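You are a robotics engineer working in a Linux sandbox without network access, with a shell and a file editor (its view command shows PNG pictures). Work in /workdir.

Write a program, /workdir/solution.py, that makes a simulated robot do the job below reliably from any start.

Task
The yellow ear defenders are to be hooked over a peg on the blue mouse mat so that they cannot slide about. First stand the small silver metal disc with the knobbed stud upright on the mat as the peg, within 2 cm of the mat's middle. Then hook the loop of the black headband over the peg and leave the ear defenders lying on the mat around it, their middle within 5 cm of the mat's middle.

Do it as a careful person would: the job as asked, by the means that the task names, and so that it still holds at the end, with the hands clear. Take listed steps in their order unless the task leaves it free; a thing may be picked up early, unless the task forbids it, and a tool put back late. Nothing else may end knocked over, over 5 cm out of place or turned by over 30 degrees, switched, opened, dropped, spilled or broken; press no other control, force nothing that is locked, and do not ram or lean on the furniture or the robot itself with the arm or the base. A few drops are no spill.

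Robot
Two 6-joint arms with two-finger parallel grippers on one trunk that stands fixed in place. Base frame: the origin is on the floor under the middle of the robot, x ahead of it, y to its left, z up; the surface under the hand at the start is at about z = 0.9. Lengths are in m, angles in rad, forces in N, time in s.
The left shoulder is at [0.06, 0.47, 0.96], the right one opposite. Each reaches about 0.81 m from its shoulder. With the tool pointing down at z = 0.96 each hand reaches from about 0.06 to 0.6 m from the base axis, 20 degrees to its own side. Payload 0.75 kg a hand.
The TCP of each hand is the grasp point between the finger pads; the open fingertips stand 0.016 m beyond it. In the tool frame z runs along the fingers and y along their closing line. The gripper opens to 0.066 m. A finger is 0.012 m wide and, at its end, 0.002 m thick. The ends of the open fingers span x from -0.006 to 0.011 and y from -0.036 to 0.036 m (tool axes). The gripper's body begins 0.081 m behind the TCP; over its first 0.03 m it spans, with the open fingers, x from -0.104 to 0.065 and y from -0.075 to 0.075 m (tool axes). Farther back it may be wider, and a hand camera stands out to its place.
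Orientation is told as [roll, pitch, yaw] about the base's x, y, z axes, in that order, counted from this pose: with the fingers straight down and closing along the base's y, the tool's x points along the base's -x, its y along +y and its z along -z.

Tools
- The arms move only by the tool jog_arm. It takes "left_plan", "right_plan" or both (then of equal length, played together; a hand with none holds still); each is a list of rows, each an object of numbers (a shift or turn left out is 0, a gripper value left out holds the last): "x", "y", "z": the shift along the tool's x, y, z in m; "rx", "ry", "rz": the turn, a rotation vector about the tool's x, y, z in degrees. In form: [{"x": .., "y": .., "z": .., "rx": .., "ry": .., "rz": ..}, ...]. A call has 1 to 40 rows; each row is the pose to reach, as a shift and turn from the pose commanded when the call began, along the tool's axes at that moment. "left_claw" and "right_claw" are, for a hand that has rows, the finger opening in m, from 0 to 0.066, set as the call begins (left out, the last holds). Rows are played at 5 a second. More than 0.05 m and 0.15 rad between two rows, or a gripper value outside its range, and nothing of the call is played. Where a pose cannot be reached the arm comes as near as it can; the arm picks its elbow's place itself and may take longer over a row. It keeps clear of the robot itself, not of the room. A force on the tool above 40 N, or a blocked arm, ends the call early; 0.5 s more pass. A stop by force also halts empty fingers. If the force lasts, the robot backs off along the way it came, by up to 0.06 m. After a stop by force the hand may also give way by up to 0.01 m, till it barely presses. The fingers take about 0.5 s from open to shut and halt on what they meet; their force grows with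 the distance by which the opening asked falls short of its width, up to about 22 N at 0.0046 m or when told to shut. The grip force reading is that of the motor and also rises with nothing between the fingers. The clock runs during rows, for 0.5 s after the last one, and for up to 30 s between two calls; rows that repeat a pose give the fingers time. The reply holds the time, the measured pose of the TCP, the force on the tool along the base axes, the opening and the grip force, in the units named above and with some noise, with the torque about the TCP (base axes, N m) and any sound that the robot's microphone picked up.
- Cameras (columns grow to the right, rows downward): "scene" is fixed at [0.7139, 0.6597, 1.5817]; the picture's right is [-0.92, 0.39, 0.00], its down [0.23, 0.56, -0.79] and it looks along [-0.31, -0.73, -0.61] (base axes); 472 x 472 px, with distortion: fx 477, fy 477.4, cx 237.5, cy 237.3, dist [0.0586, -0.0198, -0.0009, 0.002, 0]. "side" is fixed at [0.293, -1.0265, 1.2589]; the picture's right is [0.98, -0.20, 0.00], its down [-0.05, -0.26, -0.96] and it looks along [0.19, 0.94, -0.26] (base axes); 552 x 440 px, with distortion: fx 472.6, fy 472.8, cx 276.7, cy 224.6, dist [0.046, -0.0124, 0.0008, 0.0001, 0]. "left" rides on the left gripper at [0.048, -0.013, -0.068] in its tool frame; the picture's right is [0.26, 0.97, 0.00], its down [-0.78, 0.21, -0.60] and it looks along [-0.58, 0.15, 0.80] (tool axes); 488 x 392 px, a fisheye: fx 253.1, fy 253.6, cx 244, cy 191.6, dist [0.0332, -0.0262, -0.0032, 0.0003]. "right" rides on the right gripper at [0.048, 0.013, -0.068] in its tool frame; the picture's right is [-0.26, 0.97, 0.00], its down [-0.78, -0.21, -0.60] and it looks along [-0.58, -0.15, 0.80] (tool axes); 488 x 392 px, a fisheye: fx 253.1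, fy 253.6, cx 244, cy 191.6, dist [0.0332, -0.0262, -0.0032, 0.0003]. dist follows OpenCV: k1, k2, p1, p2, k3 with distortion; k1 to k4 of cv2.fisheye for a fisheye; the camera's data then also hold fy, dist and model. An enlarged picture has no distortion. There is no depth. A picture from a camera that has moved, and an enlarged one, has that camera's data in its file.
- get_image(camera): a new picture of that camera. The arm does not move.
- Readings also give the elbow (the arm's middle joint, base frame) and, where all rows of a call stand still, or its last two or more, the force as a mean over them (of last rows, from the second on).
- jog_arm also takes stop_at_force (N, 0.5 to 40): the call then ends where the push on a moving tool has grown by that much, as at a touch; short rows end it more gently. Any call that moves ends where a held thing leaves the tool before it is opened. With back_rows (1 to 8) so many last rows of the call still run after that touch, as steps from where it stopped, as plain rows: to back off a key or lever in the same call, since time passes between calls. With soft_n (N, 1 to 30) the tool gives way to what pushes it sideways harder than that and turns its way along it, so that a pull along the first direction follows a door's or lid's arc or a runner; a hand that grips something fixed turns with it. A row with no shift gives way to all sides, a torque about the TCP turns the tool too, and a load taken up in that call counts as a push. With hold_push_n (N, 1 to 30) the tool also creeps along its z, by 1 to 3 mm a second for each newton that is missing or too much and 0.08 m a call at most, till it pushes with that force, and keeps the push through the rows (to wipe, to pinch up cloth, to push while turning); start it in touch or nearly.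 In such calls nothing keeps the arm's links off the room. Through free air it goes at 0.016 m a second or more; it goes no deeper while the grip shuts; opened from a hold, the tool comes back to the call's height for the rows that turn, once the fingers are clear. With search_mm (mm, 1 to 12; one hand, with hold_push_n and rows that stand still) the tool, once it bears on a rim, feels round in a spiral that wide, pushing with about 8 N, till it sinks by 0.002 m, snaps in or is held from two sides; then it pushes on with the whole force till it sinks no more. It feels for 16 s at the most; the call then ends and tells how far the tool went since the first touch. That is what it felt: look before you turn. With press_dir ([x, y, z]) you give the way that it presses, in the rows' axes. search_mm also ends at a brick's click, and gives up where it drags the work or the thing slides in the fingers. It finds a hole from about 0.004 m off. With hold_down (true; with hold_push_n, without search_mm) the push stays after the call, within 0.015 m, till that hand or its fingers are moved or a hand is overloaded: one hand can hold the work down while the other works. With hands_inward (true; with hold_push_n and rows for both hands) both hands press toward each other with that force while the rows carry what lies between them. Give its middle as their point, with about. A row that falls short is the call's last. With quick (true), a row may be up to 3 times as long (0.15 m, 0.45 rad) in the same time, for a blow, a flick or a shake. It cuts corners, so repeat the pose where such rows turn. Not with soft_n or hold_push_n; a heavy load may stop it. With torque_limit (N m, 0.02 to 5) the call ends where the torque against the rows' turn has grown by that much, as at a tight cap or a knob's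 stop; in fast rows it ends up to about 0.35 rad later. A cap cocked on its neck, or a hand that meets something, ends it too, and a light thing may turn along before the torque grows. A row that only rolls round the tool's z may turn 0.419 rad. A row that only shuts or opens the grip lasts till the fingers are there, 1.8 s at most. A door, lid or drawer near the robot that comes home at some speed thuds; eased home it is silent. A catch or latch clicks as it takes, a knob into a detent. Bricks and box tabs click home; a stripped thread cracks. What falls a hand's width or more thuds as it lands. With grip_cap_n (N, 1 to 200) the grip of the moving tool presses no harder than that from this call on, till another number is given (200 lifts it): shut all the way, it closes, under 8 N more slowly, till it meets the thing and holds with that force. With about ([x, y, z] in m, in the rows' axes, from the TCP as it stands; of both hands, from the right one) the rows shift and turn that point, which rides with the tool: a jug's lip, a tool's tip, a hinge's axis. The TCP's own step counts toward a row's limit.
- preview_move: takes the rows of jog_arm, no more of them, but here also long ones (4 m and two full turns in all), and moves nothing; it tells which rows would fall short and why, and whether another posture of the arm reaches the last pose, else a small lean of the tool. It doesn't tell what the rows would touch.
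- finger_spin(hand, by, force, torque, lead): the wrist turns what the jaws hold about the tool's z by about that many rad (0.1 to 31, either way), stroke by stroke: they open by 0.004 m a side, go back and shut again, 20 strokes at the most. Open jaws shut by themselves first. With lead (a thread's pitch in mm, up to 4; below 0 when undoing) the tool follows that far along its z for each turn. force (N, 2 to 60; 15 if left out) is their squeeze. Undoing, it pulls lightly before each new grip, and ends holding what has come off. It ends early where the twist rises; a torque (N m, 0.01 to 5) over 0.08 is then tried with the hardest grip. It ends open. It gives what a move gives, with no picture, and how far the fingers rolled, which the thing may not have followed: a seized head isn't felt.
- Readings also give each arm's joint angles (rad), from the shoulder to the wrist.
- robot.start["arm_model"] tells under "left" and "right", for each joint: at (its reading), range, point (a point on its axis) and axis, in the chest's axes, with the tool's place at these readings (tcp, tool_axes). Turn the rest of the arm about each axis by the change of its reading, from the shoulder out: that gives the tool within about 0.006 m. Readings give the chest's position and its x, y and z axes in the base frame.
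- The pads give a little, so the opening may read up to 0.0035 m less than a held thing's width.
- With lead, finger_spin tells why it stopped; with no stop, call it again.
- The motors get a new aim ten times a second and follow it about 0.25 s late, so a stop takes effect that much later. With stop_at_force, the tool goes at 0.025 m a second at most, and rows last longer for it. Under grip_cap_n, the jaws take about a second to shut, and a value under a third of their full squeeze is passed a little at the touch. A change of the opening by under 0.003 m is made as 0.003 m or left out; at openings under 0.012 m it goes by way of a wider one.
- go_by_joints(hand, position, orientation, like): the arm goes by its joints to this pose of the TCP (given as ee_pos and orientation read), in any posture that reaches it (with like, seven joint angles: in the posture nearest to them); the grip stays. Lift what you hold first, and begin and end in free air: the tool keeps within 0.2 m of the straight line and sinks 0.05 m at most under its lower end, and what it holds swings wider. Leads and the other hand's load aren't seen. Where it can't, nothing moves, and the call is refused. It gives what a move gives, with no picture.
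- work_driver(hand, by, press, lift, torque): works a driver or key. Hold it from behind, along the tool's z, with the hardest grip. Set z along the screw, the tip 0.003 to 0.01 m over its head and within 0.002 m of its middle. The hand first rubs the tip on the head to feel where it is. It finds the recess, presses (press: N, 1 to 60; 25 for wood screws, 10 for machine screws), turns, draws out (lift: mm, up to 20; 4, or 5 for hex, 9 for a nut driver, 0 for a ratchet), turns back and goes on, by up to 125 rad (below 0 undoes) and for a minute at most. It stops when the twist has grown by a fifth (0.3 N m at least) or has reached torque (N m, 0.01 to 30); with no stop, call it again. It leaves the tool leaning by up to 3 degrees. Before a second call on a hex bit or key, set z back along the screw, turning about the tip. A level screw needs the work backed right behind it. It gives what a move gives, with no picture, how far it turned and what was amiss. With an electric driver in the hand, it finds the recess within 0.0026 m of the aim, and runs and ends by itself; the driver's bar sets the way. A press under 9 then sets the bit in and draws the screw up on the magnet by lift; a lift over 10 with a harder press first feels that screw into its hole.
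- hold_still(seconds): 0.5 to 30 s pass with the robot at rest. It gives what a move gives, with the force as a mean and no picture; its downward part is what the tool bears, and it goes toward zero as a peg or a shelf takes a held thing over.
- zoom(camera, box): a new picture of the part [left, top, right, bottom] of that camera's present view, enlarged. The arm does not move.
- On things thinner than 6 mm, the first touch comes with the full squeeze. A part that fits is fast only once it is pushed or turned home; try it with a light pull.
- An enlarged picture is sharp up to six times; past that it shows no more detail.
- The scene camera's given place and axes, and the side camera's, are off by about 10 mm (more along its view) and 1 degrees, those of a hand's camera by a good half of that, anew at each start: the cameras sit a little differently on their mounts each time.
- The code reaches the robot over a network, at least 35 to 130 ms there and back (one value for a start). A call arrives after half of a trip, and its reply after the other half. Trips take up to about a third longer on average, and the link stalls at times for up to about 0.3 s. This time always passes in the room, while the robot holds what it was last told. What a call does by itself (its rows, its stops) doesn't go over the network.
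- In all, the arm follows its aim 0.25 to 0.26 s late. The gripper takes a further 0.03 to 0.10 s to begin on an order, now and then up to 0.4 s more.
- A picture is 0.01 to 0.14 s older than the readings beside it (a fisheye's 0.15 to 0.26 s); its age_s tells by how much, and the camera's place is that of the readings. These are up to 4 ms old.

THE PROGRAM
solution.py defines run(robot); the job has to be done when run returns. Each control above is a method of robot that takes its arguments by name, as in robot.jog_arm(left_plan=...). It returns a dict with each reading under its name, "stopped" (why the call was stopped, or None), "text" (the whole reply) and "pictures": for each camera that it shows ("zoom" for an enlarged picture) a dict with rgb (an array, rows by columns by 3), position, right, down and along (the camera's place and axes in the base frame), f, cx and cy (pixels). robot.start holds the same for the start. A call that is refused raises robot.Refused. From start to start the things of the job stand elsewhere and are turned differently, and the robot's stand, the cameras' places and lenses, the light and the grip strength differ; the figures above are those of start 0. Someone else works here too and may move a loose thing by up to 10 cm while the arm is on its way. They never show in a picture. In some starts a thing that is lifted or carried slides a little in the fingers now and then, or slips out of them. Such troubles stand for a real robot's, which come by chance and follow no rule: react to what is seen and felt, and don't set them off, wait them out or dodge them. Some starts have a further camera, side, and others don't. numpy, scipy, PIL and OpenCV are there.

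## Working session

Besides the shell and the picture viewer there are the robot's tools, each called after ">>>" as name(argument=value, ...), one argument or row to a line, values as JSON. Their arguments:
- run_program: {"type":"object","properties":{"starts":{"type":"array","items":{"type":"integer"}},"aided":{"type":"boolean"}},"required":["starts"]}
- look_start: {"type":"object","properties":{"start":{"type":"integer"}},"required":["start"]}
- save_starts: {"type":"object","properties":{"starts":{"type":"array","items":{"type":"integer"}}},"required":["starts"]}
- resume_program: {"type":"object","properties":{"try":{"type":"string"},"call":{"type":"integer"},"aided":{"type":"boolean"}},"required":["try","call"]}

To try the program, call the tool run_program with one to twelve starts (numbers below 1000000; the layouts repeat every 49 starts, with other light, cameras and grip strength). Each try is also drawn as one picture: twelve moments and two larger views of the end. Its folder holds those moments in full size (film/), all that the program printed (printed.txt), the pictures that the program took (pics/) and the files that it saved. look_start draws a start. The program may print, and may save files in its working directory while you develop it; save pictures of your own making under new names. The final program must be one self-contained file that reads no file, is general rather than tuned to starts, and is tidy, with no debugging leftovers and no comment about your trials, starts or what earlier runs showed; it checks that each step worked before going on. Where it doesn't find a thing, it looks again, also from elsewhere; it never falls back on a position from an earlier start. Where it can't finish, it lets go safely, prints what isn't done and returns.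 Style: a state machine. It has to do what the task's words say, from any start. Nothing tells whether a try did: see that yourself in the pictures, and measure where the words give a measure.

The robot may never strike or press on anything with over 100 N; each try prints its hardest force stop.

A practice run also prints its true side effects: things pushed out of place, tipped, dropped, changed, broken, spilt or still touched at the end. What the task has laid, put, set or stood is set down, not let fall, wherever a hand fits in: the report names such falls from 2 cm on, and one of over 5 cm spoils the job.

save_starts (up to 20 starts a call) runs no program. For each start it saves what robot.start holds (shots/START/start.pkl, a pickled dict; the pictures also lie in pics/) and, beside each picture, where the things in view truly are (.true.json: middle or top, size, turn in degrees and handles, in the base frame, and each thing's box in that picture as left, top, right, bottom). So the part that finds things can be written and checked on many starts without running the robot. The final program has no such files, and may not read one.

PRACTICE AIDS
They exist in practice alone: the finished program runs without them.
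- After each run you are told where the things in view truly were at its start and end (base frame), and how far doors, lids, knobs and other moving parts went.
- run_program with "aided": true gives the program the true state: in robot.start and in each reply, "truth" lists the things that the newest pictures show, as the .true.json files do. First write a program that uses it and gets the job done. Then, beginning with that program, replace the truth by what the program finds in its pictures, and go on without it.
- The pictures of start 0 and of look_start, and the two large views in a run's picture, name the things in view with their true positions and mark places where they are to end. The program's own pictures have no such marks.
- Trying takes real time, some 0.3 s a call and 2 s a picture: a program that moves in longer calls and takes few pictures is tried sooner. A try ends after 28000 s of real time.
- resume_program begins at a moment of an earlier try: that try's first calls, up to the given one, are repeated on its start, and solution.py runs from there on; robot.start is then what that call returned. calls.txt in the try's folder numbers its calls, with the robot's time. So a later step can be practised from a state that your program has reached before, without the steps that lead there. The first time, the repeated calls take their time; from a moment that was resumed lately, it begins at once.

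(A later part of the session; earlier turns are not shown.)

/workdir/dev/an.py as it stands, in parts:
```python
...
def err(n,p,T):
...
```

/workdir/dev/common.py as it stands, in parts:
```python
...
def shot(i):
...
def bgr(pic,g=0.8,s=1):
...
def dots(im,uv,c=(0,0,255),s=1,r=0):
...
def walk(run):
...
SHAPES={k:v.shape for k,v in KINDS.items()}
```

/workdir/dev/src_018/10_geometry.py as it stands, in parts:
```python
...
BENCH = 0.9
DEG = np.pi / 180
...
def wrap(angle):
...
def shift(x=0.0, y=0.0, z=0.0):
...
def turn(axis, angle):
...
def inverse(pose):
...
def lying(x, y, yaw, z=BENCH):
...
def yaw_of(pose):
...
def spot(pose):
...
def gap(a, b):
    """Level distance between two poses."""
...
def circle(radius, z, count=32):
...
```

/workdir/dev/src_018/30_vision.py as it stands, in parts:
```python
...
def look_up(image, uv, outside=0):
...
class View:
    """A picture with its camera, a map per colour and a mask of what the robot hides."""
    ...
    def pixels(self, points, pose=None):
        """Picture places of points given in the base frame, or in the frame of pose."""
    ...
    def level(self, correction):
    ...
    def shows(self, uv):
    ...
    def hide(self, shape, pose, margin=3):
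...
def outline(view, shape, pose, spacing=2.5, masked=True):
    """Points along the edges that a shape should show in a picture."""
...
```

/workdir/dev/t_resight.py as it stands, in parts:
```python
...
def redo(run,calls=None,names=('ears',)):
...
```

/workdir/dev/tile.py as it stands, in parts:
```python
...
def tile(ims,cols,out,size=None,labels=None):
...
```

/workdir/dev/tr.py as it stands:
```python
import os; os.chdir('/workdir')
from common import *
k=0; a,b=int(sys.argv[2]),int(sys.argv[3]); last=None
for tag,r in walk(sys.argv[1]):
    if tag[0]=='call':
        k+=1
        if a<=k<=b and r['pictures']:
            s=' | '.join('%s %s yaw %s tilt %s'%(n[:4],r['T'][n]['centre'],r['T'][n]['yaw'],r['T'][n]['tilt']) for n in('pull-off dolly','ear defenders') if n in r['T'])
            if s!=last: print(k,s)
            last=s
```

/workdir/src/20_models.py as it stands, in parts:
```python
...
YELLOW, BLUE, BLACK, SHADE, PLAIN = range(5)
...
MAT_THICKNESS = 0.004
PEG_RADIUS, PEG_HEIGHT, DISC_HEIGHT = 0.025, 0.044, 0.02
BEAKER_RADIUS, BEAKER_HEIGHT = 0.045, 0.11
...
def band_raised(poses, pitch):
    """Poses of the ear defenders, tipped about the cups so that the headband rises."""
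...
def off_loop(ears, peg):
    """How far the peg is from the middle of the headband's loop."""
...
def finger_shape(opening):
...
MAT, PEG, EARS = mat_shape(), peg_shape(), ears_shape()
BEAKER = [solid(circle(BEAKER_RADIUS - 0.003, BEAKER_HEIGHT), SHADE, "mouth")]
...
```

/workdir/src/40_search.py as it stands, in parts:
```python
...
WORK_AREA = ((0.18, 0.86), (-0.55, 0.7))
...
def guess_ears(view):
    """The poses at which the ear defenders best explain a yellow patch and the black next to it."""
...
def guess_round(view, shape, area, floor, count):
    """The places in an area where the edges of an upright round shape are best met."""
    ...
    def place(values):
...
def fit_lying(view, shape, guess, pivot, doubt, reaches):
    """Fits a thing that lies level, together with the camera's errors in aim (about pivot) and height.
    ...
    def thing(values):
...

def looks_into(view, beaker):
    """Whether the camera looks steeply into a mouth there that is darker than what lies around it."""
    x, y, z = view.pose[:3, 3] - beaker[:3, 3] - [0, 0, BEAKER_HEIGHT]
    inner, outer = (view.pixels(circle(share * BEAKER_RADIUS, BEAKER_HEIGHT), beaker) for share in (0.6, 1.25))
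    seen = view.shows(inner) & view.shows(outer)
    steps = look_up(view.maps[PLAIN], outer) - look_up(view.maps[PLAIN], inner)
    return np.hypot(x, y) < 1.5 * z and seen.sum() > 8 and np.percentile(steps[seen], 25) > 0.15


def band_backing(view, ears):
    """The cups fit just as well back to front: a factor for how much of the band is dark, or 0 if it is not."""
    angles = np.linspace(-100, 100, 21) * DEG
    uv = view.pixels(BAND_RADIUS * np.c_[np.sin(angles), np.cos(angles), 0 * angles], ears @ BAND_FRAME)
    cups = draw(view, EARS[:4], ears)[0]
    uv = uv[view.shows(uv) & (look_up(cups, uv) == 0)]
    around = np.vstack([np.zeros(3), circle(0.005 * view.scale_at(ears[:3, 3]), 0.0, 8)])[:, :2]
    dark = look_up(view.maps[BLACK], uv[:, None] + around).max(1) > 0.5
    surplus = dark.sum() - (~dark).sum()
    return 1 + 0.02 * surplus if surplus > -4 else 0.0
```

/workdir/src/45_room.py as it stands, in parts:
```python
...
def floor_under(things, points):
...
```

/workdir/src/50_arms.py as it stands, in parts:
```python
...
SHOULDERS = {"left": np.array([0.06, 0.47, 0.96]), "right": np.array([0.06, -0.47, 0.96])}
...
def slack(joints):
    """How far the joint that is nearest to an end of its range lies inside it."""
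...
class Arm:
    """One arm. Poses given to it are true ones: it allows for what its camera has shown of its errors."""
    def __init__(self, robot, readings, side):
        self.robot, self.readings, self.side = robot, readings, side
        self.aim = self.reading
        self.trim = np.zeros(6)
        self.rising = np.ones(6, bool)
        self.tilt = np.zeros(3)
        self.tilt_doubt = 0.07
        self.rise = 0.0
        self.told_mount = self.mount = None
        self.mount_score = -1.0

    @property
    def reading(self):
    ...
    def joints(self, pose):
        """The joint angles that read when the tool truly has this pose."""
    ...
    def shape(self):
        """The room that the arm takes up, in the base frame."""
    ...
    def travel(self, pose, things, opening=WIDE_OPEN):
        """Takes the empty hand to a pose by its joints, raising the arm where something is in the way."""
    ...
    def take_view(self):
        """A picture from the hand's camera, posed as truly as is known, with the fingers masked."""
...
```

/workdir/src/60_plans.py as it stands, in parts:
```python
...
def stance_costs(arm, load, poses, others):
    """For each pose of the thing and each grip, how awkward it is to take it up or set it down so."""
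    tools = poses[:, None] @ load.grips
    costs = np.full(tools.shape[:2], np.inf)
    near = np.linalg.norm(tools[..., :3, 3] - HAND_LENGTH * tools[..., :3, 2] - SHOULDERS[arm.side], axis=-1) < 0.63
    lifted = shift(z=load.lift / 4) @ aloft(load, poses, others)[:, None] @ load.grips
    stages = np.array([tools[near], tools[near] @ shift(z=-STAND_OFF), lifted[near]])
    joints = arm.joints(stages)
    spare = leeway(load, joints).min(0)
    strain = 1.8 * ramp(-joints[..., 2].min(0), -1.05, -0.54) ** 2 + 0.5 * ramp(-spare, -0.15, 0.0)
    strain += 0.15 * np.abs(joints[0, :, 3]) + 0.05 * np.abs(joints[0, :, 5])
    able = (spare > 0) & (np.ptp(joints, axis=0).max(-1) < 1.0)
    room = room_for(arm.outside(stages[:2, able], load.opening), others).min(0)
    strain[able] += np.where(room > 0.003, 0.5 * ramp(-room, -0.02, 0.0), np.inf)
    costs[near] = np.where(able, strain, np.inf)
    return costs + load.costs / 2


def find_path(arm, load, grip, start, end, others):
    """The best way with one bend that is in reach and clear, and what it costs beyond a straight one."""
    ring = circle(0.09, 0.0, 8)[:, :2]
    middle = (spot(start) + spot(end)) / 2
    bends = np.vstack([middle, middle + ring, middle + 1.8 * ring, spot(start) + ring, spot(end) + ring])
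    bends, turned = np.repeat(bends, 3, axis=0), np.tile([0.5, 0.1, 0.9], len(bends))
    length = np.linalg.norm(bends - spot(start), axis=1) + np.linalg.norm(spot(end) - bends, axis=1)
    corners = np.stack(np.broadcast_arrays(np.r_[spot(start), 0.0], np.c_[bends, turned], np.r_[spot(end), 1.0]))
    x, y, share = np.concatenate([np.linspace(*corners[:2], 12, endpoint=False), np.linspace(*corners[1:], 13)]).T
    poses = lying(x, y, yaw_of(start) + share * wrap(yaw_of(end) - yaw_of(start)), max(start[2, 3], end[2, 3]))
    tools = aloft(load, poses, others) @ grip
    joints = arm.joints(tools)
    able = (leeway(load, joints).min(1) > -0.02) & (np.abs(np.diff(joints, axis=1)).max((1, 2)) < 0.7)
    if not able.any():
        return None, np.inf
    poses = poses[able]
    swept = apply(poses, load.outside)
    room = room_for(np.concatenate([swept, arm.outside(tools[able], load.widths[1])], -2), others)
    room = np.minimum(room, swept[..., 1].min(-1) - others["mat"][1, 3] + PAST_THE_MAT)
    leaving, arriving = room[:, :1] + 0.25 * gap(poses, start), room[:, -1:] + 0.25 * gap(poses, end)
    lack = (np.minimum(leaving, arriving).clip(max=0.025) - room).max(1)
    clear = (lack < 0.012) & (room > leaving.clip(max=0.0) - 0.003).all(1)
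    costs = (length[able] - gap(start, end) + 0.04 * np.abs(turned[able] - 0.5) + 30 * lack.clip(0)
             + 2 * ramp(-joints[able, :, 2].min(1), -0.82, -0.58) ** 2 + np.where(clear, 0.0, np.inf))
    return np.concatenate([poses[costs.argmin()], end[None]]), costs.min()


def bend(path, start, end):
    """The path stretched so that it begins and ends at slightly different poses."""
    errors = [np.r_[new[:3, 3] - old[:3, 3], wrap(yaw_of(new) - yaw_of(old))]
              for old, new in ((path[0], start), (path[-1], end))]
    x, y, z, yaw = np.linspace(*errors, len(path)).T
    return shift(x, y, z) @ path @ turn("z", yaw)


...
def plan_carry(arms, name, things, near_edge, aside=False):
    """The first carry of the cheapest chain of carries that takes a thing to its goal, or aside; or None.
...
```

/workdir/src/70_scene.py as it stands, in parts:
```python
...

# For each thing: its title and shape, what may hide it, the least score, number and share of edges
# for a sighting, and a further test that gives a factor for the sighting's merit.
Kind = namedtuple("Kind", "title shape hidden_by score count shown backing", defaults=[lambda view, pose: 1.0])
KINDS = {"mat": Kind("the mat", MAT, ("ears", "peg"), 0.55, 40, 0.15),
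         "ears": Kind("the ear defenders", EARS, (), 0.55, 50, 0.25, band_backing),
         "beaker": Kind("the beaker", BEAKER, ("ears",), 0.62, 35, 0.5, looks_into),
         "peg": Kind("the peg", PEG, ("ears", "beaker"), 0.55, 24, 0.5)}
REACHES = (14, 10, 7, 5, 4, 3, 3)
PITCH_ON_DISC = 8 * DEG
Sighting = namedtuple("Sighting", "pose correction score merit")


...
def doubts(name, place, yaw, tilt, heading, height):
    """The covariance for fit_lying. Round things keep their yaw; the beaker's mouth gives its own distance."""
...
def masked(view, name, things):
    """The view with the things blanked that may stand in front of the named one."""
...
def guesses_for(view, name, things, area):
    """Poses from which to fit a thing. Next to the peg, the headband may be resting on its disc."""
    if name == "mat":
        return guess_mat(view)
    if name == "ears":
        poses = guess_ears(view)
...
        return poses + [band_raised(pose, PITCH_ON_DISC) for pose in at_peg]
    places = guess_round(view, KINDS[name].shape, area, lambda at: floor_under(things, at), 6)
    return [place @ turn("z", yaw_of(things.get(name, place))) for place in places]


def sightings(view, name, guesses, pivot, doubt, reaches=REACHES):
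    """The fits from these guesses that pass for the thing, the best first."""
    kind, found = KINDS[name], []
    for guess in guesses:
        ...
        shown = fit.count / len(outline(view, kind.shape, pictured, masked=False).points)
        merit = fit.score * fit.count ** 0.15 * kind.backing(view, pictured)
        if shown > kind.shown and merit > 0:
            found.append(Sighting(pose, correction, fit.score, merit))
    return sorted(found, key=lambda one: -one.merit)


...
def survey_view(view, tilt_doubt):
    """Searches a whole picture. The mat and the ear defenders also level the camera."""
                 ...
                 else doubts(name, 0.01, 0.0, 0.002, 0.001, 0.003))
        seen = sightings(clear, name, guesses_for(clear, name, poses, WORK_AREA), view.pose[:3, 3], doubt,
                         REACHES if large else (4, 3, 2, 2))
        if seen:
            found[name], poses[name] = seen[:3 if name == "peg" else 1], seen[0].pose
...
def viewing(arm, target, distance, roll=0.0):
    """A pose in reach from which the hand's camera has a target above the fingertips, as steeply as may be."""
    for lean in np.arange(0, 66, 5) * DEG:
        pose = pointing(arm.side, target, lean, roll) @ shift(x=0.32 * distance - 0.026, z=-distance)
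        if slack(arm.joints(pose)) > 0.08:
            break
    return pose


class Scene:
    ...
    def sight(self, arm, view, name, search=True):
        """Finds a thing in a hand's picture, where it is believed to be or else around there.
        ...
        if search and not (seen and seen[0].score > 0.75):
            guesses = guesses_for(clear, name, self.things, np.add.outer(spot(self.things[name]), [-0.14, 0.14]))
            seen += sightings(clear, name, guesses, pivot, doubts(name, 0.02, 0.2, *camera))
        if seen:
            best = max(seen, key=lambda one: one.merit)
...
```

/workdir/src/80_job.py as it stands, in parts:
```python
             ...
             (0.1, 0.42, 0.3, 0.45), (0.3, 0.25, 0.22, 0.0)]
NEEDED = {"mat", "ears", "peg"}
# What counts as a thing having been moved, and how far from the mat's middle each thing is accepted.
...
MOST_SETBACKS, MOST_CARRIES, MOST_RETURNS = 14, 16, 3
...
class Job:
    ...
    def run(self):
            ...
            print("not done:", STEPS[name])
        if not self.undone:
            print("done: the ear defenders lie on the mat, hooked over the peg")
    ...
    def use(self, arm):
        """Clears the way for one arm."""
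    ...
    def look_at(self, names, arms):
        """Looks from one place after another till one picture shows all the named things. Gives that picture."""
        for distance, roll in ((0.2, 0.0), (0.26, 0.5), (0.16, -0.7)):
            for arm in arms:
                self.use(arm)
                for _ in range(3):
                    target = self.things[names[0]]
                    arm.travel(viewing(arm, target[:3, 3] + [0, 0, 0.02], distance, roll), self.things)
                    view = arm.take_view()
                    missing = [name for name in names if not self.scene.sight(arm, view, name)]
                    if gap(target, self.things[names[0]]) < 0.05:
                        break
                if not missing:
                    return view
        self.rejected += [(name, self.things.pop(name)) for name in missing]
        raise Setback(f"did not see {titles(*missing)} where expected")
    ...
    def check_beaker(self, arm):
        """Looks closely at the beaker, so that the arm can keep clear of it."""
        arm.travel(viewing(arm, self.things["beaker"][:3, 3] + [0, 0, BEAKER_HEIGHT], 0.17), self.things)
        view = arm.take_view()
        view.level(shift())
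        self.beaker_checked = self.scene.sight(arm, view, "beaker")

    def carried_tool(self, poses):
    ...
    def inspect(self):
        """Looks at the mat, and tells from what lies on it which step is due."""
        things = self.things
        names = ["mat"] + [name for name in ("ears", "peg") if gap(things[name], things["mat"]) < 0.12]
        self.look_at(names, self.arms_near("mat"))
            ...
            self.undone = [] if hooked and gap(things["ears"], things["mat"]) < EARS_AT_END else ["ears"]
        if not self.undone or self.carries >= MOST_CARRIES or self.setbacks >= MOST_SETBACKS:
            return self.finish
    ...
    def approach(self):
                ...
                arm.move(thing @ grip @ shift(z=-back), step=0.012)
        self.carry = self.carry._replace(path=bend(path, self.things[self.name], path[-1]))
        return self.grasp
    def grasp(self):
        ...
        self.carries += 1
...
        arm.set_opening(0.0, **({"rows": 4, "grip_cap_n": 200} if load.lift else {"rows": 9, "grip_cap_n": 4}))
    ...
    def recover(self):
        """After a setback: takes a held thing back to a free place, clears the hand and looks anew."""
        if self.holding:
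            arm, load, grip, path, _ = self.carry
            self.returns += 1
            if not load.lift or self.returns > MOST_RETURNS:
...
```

```bash
cd /workdir && python3 dev/an.py runs/020_start82 | head -12 | cut -c1-150; python3 dev/an.py runs/020_start73 | awk '/APPROACH ears/{f=1} f' | sed -n '8,60p' | cut -c1-130; python3 dev/tr.py runs/020_start73 55 120; cat > dev/t_sv2.py <<'EOF'
from an import *
run=sys.argv[1]; L=pickle.load(open(run+'/log.pkl','rb')); s=L[0][1]; T={t['name']:t for t in s['truth']}
arms=[Arm(None,dict(s),h) for h in SHOULDERS]; ims=[]
def show(v,pic,c):
    f=survey_view(v,0.02 if c=='scene' else 0.07); im=bgr(pic)
    for n,ones in f.items():
        for o in ones:
            print(c,n,np.round(spot(o.pose),3),'score %.2f'%o.score,err(n,o.pose,T)); e=outline(v,SHAPES[n],o.pose,4); dots(im,v.pixels(e.points,o.pose),(0,255,0))
    im[v.hidden>0]//=2; ims.append(im)
v=View(s['pictures']['scene'])
for a in arms: v.hide(a.shape(),shift())
show(v,s['pictures']['scene'],'scene')
class R:
    def get_image(self,camera): return self.r
k=0
for tag,r in walk(run):
    if tag[0]=='state' and tag[1]=='inspect': break
    if tag[0]=='call' and r['pictures']:
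        c=tag[2]['camera']
        if c in SHOULDERS:
            rb=R(); rb.r=r; a=Arm(rb,dict(r),c); show(a.take_view(),r['pictures'][c],c)
tile(ims,3,'pics/t.png')
EOF
cd dev && python3 t_sv2.py runs/020_start82
```

```text
c0 t0 cpu1 SURVEY None 
c4 t7 cpu4 INSPECT None mat(17,-17,-5d) ears(39,5,-5d) beaker(-2,-11) peg(-139,-146)
     c7 r mat(7,-4,-5d) tilt [ 1.4 -0.5 -0.4] rise 3
c7 t13 cpu4 LOCATE peg 
     c9 r peg NOT SEEN tilt [ 1.4 -0.5 -0.4] rise 3
c9 t17 cpu5 RECOVER peg 
c9 t17 cpu5 INSPECT peg mat(7,-4,-5d) ears(39,5,-5d) beaker(-2,-11) peg(-139,-146)
     c11 r mat(6,-6,-5d) tilt [ 1.4 -0.5 -0.4] rise 4
c11 t21 cpu5 LOCATE peg 
     c13 r peg NOT SEEN tilt [ 1.4 -0.5 -0.4] rise 4
c13 t24 cpu5 RECOVER peg 
c13 t24 cpu5 INSPECT peg mat(6,-6,-5d) ears(39,5,-5d) beaker(-2,-11) peg(-139,-146)
c53 t97 cpu16 CONVEY ears sag 0
c57 t107 cpu16 RECOVER ears 
c58 t109 cpu16 LET_GO ears true low 0.889
c59 t112 cpu16 INSPECT ears mat(3,0,0d) ears(-2,13,-2d) beaker(3,-3) peg(3,2)
     c61 r mat(2,2,0d) tilt [-0.6 -0.6  0. ] rise 6
     c61 r ears(8,8,-0d) tilt [-0.6 -0.6  0. ] rise 6
     c61 r peg NOT SEEN tilt [-0.6 -0.6  0. ] rise 6
     c63 r mat(3,-1,0d) tilt [-0.2 -0.7 -0.1] rise 7
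     c63 r ears(10,4,-1d) tilt [-0.2 -0.7 -0.1] rise 7
     c63 r peg NOT SEEN tilt [-0.2 -0.7 -0.1] rise 7
     c65 r mat(2,2,0d) tilt [-0.3 -0.4 -0. ] rise 6
     c65 r ears(-36,-79,180d) tilt [-0.3 -0.4 -0. ] rise 6
     c65 r peg NOT SEEN tilt [-0.3 -0.4 -0. ] rise 6
c65 t128 cpu20 RECOVER ears 
c65 t128 cpu20 SURVEY ears 
c80 t157 cpu32 INSPECT ears mat(2,2,0d) ears(-36,-79,180d) beaker(3,-3) peg(-50,-120)
     c83 r mat(3,0,0d) tilt [-0.3 -0.6 -0.1] rise 6
c83 t164 cpu33 LOCATE peg 
     c85 r peg NOT SEEN tilt [-0.3 -0.6 -0.1] rise 6
     c87 r peg NOT SEEN tilt [-0.3 -0.6 -0.1] rise 6
     c89 r peg(-1,-3) tilt [ 0.5 -0.2 -0.1] rise 5
     c91 r peg(-1,-4) tilt [ 0.9  0.3 -0.1] rise 1
     c91 r ears(-37,-82,180d) tilt [ 0.9  0.3 -0.1] rise 1
c91 t177 cpu35 PLAN peg 
c91 t177 cpu38 LOCATE ears 
     c93 r ears(7,2,-1d) tilt [ 1.3 -0.1 -0.1] rise 3
     c95 r ears(8,2,-1d) tilt [ 1.2  0.1 -0.1] rise 2
c95 t186 cpu40 PLAN ears 
c95 t186 cpu45 APPROACH ears right phi -18 lean 12 tw 9 final False
     c97 r ears(-36,-86,180d) tilt [ 0.6 -0.3  0.1] rise -0
c97 t196 cpu46 RECOVER ears 
c97 t196 cpu46 INSPECT ears mat(3,0,0d) ears(-36,-86,180d) beaker(3,-3) peg(-1,-4)
     c99 r mat(4,-1,0d) tilt [ 0.1 -0.7  0.1] rise 6
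     c99 r peg NOT SEEN tilt [ 0.1 -0.7  0.1] rise 6
     c101 r mat(4,-2,0d) tilt [ 0.2 -0.8  0.1] rise 7
     c101 r peg NOT SEEN tilt [ 0.2 -0.8  0.1] rise 7
     c103 r mat(2,2,-0d) tilt [-0.2 -0.4  0.2] rise 6
     c103 r peg(2,2) tilt [-0.2 -0.4  0.2] rise 6
c103 t208 cpu48 LOCATE ears 
     c105 r ears(13,1,-1d) tilt [ 2.  -1.4  0.2] rise 3
     c107 r ears(9,3,-1d) tilt [ 1.1 -0.6  0.2] rise 2
c107 t215 cpu50 PLAN ears 
c107 t215 cpu54 APPROACH ears right phi -38 lean 11 tw 17 final True
     c109 r ears(-36,-84,179d) tilt [ 0.2 -0.7  0.4] rise 1
c109 t222 cpu55 RECOVER ears 
c109 t222 cpu55 INSPECT ears mat(2,2,-0d) ears(-36,-84,179d) beaker(3,-3) peg(2,2)
     c111 r mat(4,-1,-0d) tilt [ 0.  -0.7  0.5] rise 6
     c111 r peg NOT SEEN tilt [ 0.  -0.7  0.5] rise 6
     c113 r mat(4,-3,-0d) tilt [ 0.2 -0.8  0.4] rise 6
     c113 r peg NOT SEEN tilt [ 0.2 -0.8  0.4] rise 6
     c115 r mat(2,2,-0d) tilt [-0.2 -0.4  0.5] rise 6
     c115 r peg(2,2) tilt [-0.2 -0.4  0.5] rise 6
c115 t233 cpu56 LOCATE ears 
61 pull [0.553, -0.225, 0.926] yaw -20.0 tilt 0 | ear  [0.478, -0.258, 0.962] yaw -25.0 tilt 22
scene mat [ 0.63 -0.24] score 0.99 mat(18,-12,1d)
scene ears [0.39 0.03] score 0.90 ears(11,-13,2d)
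scene beaker [0.51 0.27] score 1.00 beaker(10,-9)
scene peg [ 0.18 -0.35] score 0.60 peg(-139,-146)
left ears [0.37 0.03] score 0.87 ears(-10,-12,-1d)
left beaker [0.5  0.27] score 1.00 beaker(-2,-11)
right mat [ 0.62 -0.24] score 0.99 mat(17,-17,-5d)
right ears [0.42 0.05] score 0.97 ears(39,5,-5d)
```

View /workdir/pics/t.png

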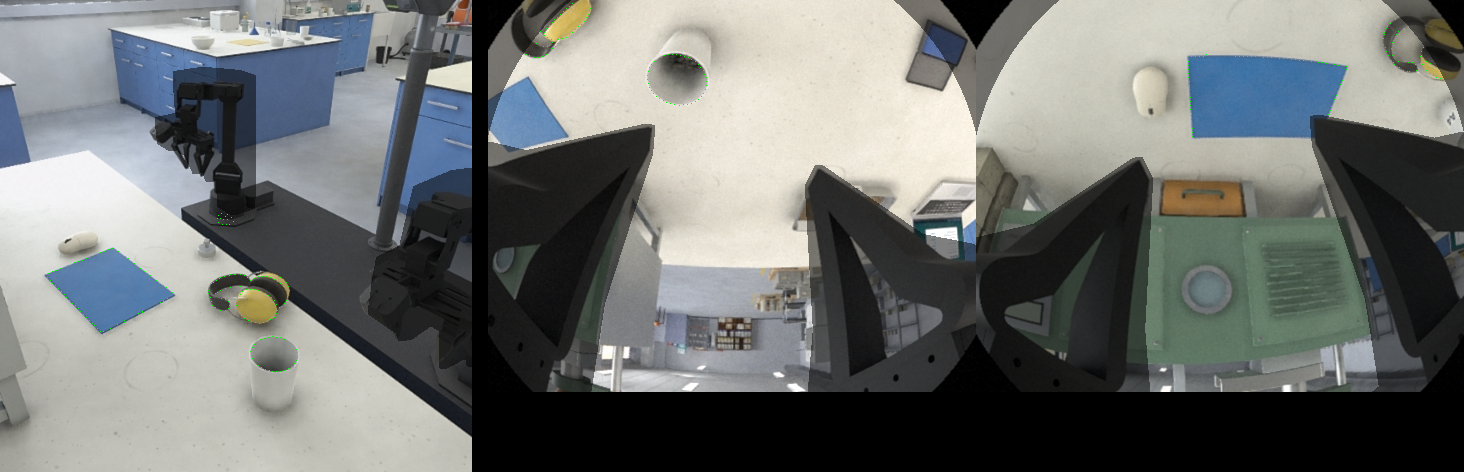

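```bash
cd /workdir && python3 dev/an.py runs/020_start73 61 63 65 93 97 103
```

```text
(no output)
```

View /workdir/pics/t.png

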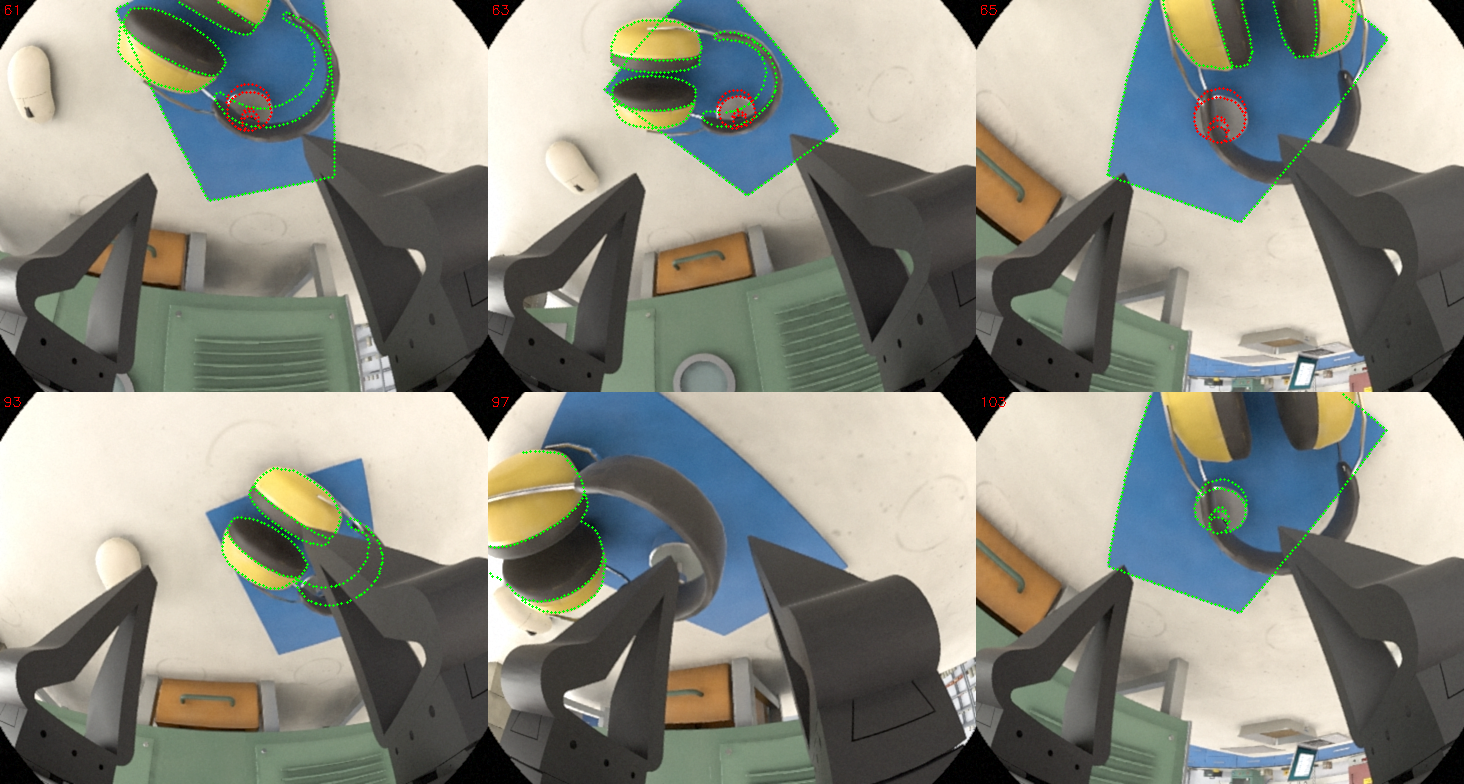

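```bash
cd /workdir && cat > dev/t_dark.py <<'EOF'
from an import *
def dark(v,p):
    uv=v.pixels(np.vstack([circle(r,DISC_HEIGHT) for r in(0.012,0.018)]),p); uo=v.pixels(circle(0.04,0.01),p)
    f=lambda u:(np.median(look_up(v.maps[BLACK],u[v.shows(u)])) if v.shows(u).any() else -1)
    return f(uv),f(uo)
rows=[]
for run in sorted(glob.glob('runs/01[469]_*'))+sorted(glob.glob('runs/020_*')):
    k=0
    for tag,r in walk(run):
        if tag[0]=='call':
            k+=1
            if r['pictures']: pic=list(r['pictures'].values())[0]
        if tag[0]=='sight' and tag[2]==['peg'] and tag[3]:
            v=View(pic); v.pose=tag[5]; v.hide(finger_shape(r[tag[1]+'_grip_width']),v.pose@inverse(tag[6])); v=masked(v,'peg',tag[4]); rows.append((*dark(v,tag[4]['peg']),run[5:],k))
        if tag[0]=='held' and tag[2]=='peg' and tag[3]:
            v=View(pic); v.pose=tag[5]; v.hide(finger_shape(r[tag[1]+'_grip_width']),v.pose@inverse(tag[6])); rows.append((*dark(v,tag[4]),run[5:],-k))
a=np.array([r[:2] for r in rows]); print(len(a),np.percentile(a,[50,90,99,100],axis=0))
for r in sorted(rows,key=lambda r:-min(r[:2]))[:6]: print(r)
L=pickle.load(open('runs/020_start82/log.pkl','rb')); s=L[0][1]; v=View(s['pictures']['scene'])
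for h in SHOULDERS: v.hide(Arm(None,dict(s),h).shape(),shift())
f=survey_view(v,0.02); print('false',dark(v,f['peg'][0].pose)); th={n:o[0].pose for n,o in f.items() if n!='peg'}; v=masked(v,'peg',th)
for g in guess_round(v,PEG,WORK_AREA,lambda at:floor_under(th,at),12):
    pose,c,fit=fit_lying(v,PEG,g,v.pose[:3,3],doubts('peg',0.01,0,0.002,0.001,0.003),(4,3,2,2)); print(np.round(spot(pose),3),round(fit.score,2),fit.count,np.round(dark(v,pose),2))
EOF
cd dev && OMP_NUM_THREADS=1 python3 t_dark.py
```

```text
444 [[0.11 0.  ]
 [0.48 0.  ]
 [0.63 0.03]
 [1.   0.9 ]]
(np.float32(1.0), np.float32(0.9010081), '020_start82', 41)
(np.float32(0.21504536), np.float32(0.15560073), '016_start52', 18)
(np.float32(0.5431442), np.float32(0.049500085), '016_start28', 76)
(np.float32(0.35325122), np.float32(0.047930397), '016_start57', 124)
(np.float32(0.33098352), np.float32(0.04103741), '014_start14', 17)
(np.float32(0.028928936), np.float32(0.005684146), '016_start39', 90)
false (np.float32(1.0), np.float32(1.0))
[ 0.65 -0.45] 0.49 42 [0. 0.]
[0.41 0.11] 0.0 0 [0.64 0.  ]
[ 0.35 -0.2 ] 0.52 40 [0. 0.]
[ 0.62 -0.41] 0.49 42 [0.17 0.  ]
[ 0.18 -0.35] 0.6 24 [1. 1.]
[0.18 0.48] 0.47 28 [1. 1.]
[ 0.61 -0.44] 0.44 39 [0. 0.]
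[ 0.64 -0.47] 0.41 39 [0. 0.]
[0.22 0.45] 0.42 60 [1. 1.]
[ 0.34 -0.22] 0.8 38 [0. 0.]
[0.26 0.49] 0.35 69 [1. 1.]
[0.2  0.45] 0.3 52 [1. 1.]
```

```bash
cd /workdir && cp /tmp/f1.txt /tmp/old1.txt && cp /tmp/f2.txt /tmp/old2.txt && python3 - <<'EOF'
def sub(p,old,new,n=1):
    p='src/'+p; s=open(p).read(); assert s.count(old)==n,(p,old,s.count(old)); open(p,'w').write(s.replace(old,new))
sub('40_search.py','''def looks_into(view, beaker):
    """Whether the camera looks steeply into a mouth there that is darker than what lies around it."""
''','''# ---------------------------------------------------------------- tests that a fit is the thing
# Each gives a backing: 0 where the picture speaks against the fit, 1 or more where it bears it out.

def beaker_backing(view, beaker):
    """The camera has to look steeply into a mouth that is darker than what lies around it."""
''')
sub('40_search.py','''    return np.hypot(x, y) < 1.5 * z and seen.sum() > 8 and np.percentile(steps[seen], 25) > 0.15
''','''    return float(np.hypot(x, y) < 1.5 * z and seen.sum() > 8 and np.percentile(steps[seen], 25) > 0.15)


def peg_backing(view, peg):
    """The peg stands on the bench or the mat, not on the robot's black frame."""
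    uv = view.pixels(circle(1.6 * PEG_RADIUS, 0.01), peg)
    black = look_up(view.maps[BLACK], uv[view.shows(uv)]) > 0.7
    return float(black.sum() <= 0.6 * len(black))
''')
sub('40_search.py','''def band_backing(view, ears):
    """The cups fit just as well back to front: a factor for how much of the band is dark, or 0 if it is not."""
''','''def ears_backing(view, ears):
    """The cups fit just as well back to front, so the headband has to show dark where the fit has it."""
''')
sub('40_search.py','''    return 1 + 0.02 * surplus if surplus > -4 else 0.0
''','''    return 1 + 0.02 * (surplus - 3) if surplus > -4 else 0.0
''')
S='70_scene.py'
sub(S,'''# For each thing: its title and shape, what may hide it, the least score, number and share of edges
# for a sighting, and a further test that gives a factor for the sighting's merit.
Kind = namedtuple("Kind", "title shape hidden_by score count shown backing", defaults=[lambda view, pose: 1.0])
KINDS = {"mat": Kind("the mat", MAT, ("ears", "peg"), 0.55, 40, 0.15),
         "ears": Kind("the ear defenders", EARS, (), 0.55, 50, 0.25, band_backing),
         "beaker": Kind("the beaker", BEAKER, ("ears",), 0.62, 35, 0.5, looks_into),
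         "peg": Kind("the peg", PEG, ("ears", "beaker"), 0.55, 24, 0.5)}
''','''# For each thing: its title and shape, what may hide it, the least score, number and share of edges
# for a sighting, and its further test.
Kind = namedtuple("Kind", "title shape hidden_by score count shown backing")
KINDS = {"mat": Kind("the mat", MAT, ("ears", "peg"), 0.55, 40, 0.15, lambda view, mat: 1.0),
         "ears": Kind("the ear defenders", EARS, (), 0.55, 50, 0.25, ears_backing),
         "beaker": Kind("the beaker", BEAKER, ("ears",), 0.62, 35, 0.5, beaker_backing),
         "peg": Kind("the peg", PEG, ("ears", "beaker"), 0.55, 24, 0.5, peg_backing)}
''')
sub(S,'''PITCH_ON_DISC = 8 * DEG
Sighting = namedtuple("Sighting", "pose correction score merit")
''','''PROPPED_PITCHES = np.array([7, 12, 17, 22]) * DEG
Sighting = namedtuple("Sighting", "pose correction score backing merit")
''')
sub(S,'''    """Poses from which to fit a thing. Next to the peg, the headband may be resting on its disc."""
''','''    """Poses from which to fit a thing. Next to the peg, the headband may be propped up on it."""
''')
sub(S,'''        poses = guess_ears(view)
        at_peg = [pose for pose in poses if "peg" in things and off_loop(pose, things["peg"]) < 0.1]
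        return poses + [band_raised(pose, PITCH_ON_DISC) for pose in at_peg]
''','''        poses = guess_ears(view)
        believed = [lying(*spot(things[name]), yaw_of(things[name]))] if name in things else []
        at_peg = [pose for pose in poses + believed if "peg" in things and off_loop(pose, things["peg"]) < 0.1]
        return poses + [band_raised(pose, pitch) for pose in at_peg for pitch in PROPPED_PITCHES]
''')
sub(S,'lambda at: floor_under(things, at), 6)','lambda at: floor_under(things, at), 14)')
sub(S,'''        merit = fit.score * fit.count ** 0.15 * kind.backing(view, pictured)
        if shown > kind.shown and merit > 0:
            found.append(Sighting(pose, correction, fit.score, merit))
    return sorted(found, key=lambda one: -one.merit)
''','''        backing = kind.backing(view, pictured)
        if shown > kind.shown and backing > 0:
            found.append(Sighting(pose, correction, fit.score, backing, backing * fit.score * fit.count ** 0.15))
    return sorted(found, key=lambda one: -one.merit)


def search_for(view, name, things, area, pivot, doubt, reaches=REACHES):
    """The sightings anywhere in an area. With no belief behind them, the picture has to bear them out."""
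    seen = sightings(view, name, guesses_for(view, name, things, area), pivot, doubt, reaches)
    return [one for one in seen if one.backing >= 1]
''')
sub(S,'''        seen = sightings(clear, name, guesses_for(clear, name, poses, WORK_AREA), view.pose[:3, 3], doubt,
                         REACHES if large else (4, 3, 2, 2))
''','''        seen = search_for(clear, name, poses, WORK_AREA, view.pose[:3, 3], doubt, REACHES if large else (4, 3, 2, 2))
''')
sub(S,'''            guesses = guesses_for(clear, name, self.things, np.add.outer(spot(self.things[name]), [-0.14, 0.14]))
            seen += sightings(clear, name, guesses, pivot, doubts(name, 0.02, 0.2, *camera))
''','''            area = np.add.outer(spot(self.things[name]), [-0.14, 0.14])
            seen += search_for(clear, name, self.things, area, pivot, doubts(name, 0.02, 0.2, *camera))
''')
sub(S,'''    """A pose in reach from which the hand's camera has a target above the fingertips, as steeply as may be."""
''','''    """A pose in reach from which the hand's camera has a target above the fingertips, as steeply as may be; or None."""
''')
sub(S,'''        if slack(arm.joints(pose)) > 0.08:
            break
    return pose
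''','''        if slack(arm.joints(pose)) > 0.08:
            return pose
    return None
''')
J='80_job.py'
sub(J,'''        for distance, roll in ((0.2, 0.0), (0.26, 0.5), (0.16, -0.7)):
            for arm in arms:
                self.use(arm)
                for _ in range(3):
                    target = self.things[names[0]]
                    arm.travel(viewing(arm, target[:3, 3] + [0, 0, 0.02], distance, roll), self.things)
                    view = arm.take_view()
                    missing = [name for name in names if not self.scene.sight(arm, view, name)]
                    if gap(target, self.things[names[0]]) < 0.05:
                        break
                if not missing:
                    return view
''','''        missing = names[:1]
        for (distance, roll), arm in itertools.product(VIEWPOINTS, arms):
            for _ in range(3):
                target = self.things[names[0]]
                viewpoint = viewing(arm, target[:3, 3] + [0, 0, 0.02], distance, roll)
                if viewpoint is None:
                    break
                self.use(arm)
                arm.travel(viewpoint, self.things)
                view = arm.take_view()
                missing = [name for name in names if not self.scene.sight(arm, view, name)]
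                if gap(target, self.things[names[0]]) < 0.05:
                    break
            if not missing:
                return view
''')
sub(J,'''NEEDED =''','''# For a close look: the fingertips' distance from the thing, and the hand's roll.
VIEWPOINTS = [(0.2, 0.0), (0.26, 0.5), (0.16, -0.7)]
NEEDED =''')
sub(J,'''        arm.travel(viewing(arm, self.things["beaker"][:3, 3] + [0, 0, BEAKER_HEIGHT], 0.17), self.things)
        view = arm.take_view()
        view.level(shift())
        self.beaker_checked = self.scene.sight(arm, view, "beaker")
''','''        viewpoint = viewing(arm, self.things["beaker"][:3, 3] + [0, 0, BEAKER_HEIGHT], 0.17)
        if viewpoint is not None:
            arm.travel(viewpoint, self.things)
            view = arm.take_view()
            view.level(shift())
            self.beaker_checked = self.scene.sight(arm, view, "beaker")
''')
P='60_plans.py'
sub(P,'''    poses = lying(x, y, yaw_of(start) + share * wrap(yaw_of(end) - yaw_of(start)), max(start[2, 3], end[2, 3]))
''','''    floor = np.clip(start[2, 3], end[2, 3], BENCH + MAT_THICKNESS)
    poses = lying(x, y, yaw_of(start) + share * wrap(yaw_of(end) - yaw_of(start)), floor)
''')
sub(P,'''    """The path stretched so that it begins and ends at slightly different poses."""
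    errors = [np.r_[new[:3, 3] - old[:3, 3], wrap(yaw_of(new) - yaw_of(old))]
              for old, new in ((path[0], start), (path[-1], end))]
    x, y, z, yaw = np.linspace(*errors, len(path)).T
    return shift(x, y, z) @ path @ turn("z", yaw)
''','''    """The path stretched so that it begins at a slightly different place."""
    error = np.r_[spot(start) - spot(path[0]), wrap(yaw_of(start) - yaw_of(path[0]))]
    x, y, yaw = np.linspace(error, np.zeros(3), len(path)).T
    return shift(x, y) @ path @ turn("z", yaw)
''')
sub(P,'def bend(path, start, end):','def bend(path, start):')
sub(J,'bend(path, self.things[self.name], path[-1])','bend(path, self.things[self.name])')
EOF
cat > dev/t_view.py <<'EOF'
from an import *
s,T=shot(0)
for h in ('right',):
    a=Arm(None,s,h)
    for d,r in VIEWPOINTS+[(0.17,0)]:
        z=0.02 if d!=0.17 else 0.11
        print(d,''.join('.' if viewing(a,np.array([0.06+R*np.cos(.6),-0.47+R*np.sin(.6),0.9+z]),d,r) is None else '#' for R in np.arange(0.1,0.95,0.02)))
print('     R from 0.10 by 0.02')
EOF
cd dev; python3 t_view.py; export OMP_NUM_THREADS=1; (python3 t_sv.py 0 20 > /tmp/f1.txt 2>&1 &) ; python3 t_sv.py 20 40 > /tmp/f2.txt 2>&1; sleep 8; echo old; cat /tmp/old1.txt /tmp/old2.txt | grep -oE "\|s[ci][^|]*" | grep -oE "^\|s.|[mebp]-|[mebp][0-9]+/[0-9.]+!!" | awk '/^\|/{c=$0;next}{k=c" "substr($0,1,1) (index($0,"!")?" false":" miss"); n[k]++} END{for(k in n) print k,n[k]}' | sort | paste -s; echo new; cat /tmp/f1.txt /tmp/f2.txt | grep -oE "\|s[ci][^|]*" | grep -oE "^\|s.|[mebp]-|[mebp][0-9]+/[0-9.]+!!" | awk '/^\|/{c=$0;next}{k=c" "substr($0,1,1) (index($0,"!")?" false":" miss"); n[k]++} END{for(k in n) print k,n[k]}' | sort | paste -s; grep '!!' /tmp/f1.txt /tmp/f2.txt
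```

```text
0.2 .#########################################.
0.26 .....######################################
0.16 ########################################...
0.17 ..#######################################..
     R from 0.10 by 0.02
old
|sc b miss 27	|sc m miss 1	|sc p miss 3	|si b miss 40	|si e miss 2	|si m miss 5	|si p false 1
new
|sc b miss 27	|sc m miss 1	|sc p false 1	|si b miss 40	|si e miss 3	|si m miss 5	|si p false 1
/tmp/f2.txt:31 |sc m32/1.00 e37/0.93 b33/1.00 p550/0.59!! |si m21/0.99 e11/0.84 b- p17/0.85
/tmp/f2.txt:35 |sc m19/1.00 e27/0.98 b- p27/0.78 |si m22/0.76 e9/0.88 b- p264/0.67!!
```

```bash
cd /workdir && python3 - <<'EOF'
def sub(p,old,new,n=1):
    p='src/'+p; s=open(p).read(); assert s.count(old)==n,(p,old,s.count(old)); open(p,'w').write(s.replace(old,new))
J='80_job.py'; P='60_plans.py'
sub('50_arms.py','''        self.mount_score = -1.0
''','''        self.mount_score = -1.0
        self.shunned = []
''')
sub(P,'''    costs[near] = np.where(able, strain, np.inf)
''','''    costs[near] = np.where(able, strain, np.inf)
    for tool in arm.shunned:
        costs += 0.6 * (np.abs((tools - tool) @ np.diag([0.1, 0.1, 0.1, 1.0])).max((-2, -1)) < 0.03)
''')
sub(P,'''    """For each pose of the thing and each grip, how awkward it is to take it up or set it down so."""
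''','''    """For each pose of the thing and each grip, how awkward it is to take it up or set it down so.

    Stances like those of a carry that has gone wrong cost more, so that it is not repeated as it was.
    """
''')
sub(J,'''        if self.holding:
            arm, load, grip, path, _ = self.carry
''','''        if self.carry is not None and not self.returns:
            self.carry.arm.shunned.extend(self.carry.path[[0, -1]] @ self.carry.grip)
        if self.holding:
            arm, load, grip, path, _ = self.carry
''')
sub(J,'if not self.undone or self.carries >= MOST_CARRIES or self.setbacks >= MOST_SETBACKS:','if not self.undone:')
sub(J,'''        things = self.things
        self.carry = plan_carry(''','''        if self.carries >= MOST_CARRIES or self.setbacks >= MOST_SETBACKS:
            return self.finish
        things, self.returns = self.things, 0
        self.carry = plan_carry(''')
sub(J,'self.holding, self.sag, self.returns = True, 0.0, 0','self.holding, self.sag = True, 0.0')
EOF
cd dev; OMP_NUM_THREADS=1 python3 - <<'EOF'
from t_resight import *
t=time.time(); redo('runs/020_start73',[61,63,65,91,93,95,97,105,107,109]); print(time.time()-t)
redo('runs/018_start64',[92,94])
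EOF
```

```text
Traceback (most recent call last):
  File "<stdin>", line 1, in <module>
  File "/workdir/dev/t_resight.py", line 2, in <module>
    from common import *
ModuleNotFoundError: No module named 'common'
```

```bash
cd /workdir/dev; OMP_NUM_THREADS=1 PYTHONPATH=/workdir/dev python3 - <<'EOF'
from t_resight import *
t=time.time(); redo('runs/020_start73',[61,63,65,91,93,95,97,105,107,109]); print(time.time()-t)
redo('runs/018_start64',[92,94])
EOF
export OMP_NUM_THREADS=1; (python3 t_resight.py $(cd ..; ls -d runs/014_* runs/019_*) > /tmp/f1.txt 2>&1 &) ; python3 t_resight.py $(cd ..; ls -d runs/016_* runs/020_start7[468] runs/020_start64) > /tmp/f2.txt 2>&1; sleep 30; cat /tmp/f1.txt /tmp/f2.txt
```

```text
014_start12 70 ears(23,98,178d) -> NOT SEEN true tilt 0
014_start20 10 ears(-9,-1,3d) -> NOT SEEN true tilt 0
019_start69 10 ears(-11,1,3d) -> NOT SEEN true tilt 0
020_start74 65 NOT SEEN -> ears(15,-2,1d) tilt 22 true tilt 20
020_start74 67 ears(-73,49,-180d) -> ears(18,-3,0d) tilt 22 true tilt 20
020_start74 69 ears(9,3,1d) -> ears(18,-4,0d) tilt 22 true tilt 20
020_start74 71 ears(9,9,2d) -> ears(17,-3,1d) tilt 22 true tilt 20
020_start74 74 ears(7,-6,-1d) -> ears(3,-7,-1d) tilt 17 true tilt 20
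020_start74 76 ears(5,-9,-1d) -> ears(14,-14,-1d) tilt 22 true tilt 20
020_start74 78 ears(5,-9,-1d) -> ears(5,-9,-1d) tilt 8 true tilt 20
020_start74 80 ears(6,-9,-0d) -> ears(6,-9,-0d) tilt 8 true tilt 20
020_start76 82 ears(8,-3,-1d) -> ears(7,-1,-0d) tilt 7 true tilt 8
020_start76 84 ears(10,-5,-1d) -> ears(10,-5,-1d) tilt 8 true tilt 8
020_start76 86 ears(9,-5,-0d) -> ears(9,-5,-0d) tilt 8 true tilt 8
020_start76 88 ears(7,-5,-0d) -> ears(7,-5,-0d) tilt 8 true tilt 8
020_start76 90 ears(6,-5,0d) -> ears(6,-5,0d) tilt 8 true tilt 8
020_start78 74 ears(2,3,-2d) -> ears(-6,-1,0d) tilt 12 true tilt 10
020_start78 76 ears(3,5,-1d) -> ears(3,5,-1d) tilt 8 true tilt 10
020_start78 78 ears(0,-1,-2d) -> ears(0,-1,-2d) tilt 8 true tilt 10
020_start78 80 ears(-2,-2,-2d) -> ears(-2,-2,-2d) tilt 8 true tilt 10
020_start78 82 ears(-5,-2,-1d) -> ears(-5,-2,-1d) tilt 8 true tilt 10Traceback (most recent call last):
  File "<stdin>", line 1, in <module>
  File "/workdir/dev/t_resight.py", line 2, in <module>
    from common import *
  File "/workdir/dev/common.py", line 3, in <module>
    from tile import tile
  File "/workdir/dev/tile.py", line 1, in <module>
    import sys,cv2,numpy as np
ModuleNotFoundError: No module named 'cv2'
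```

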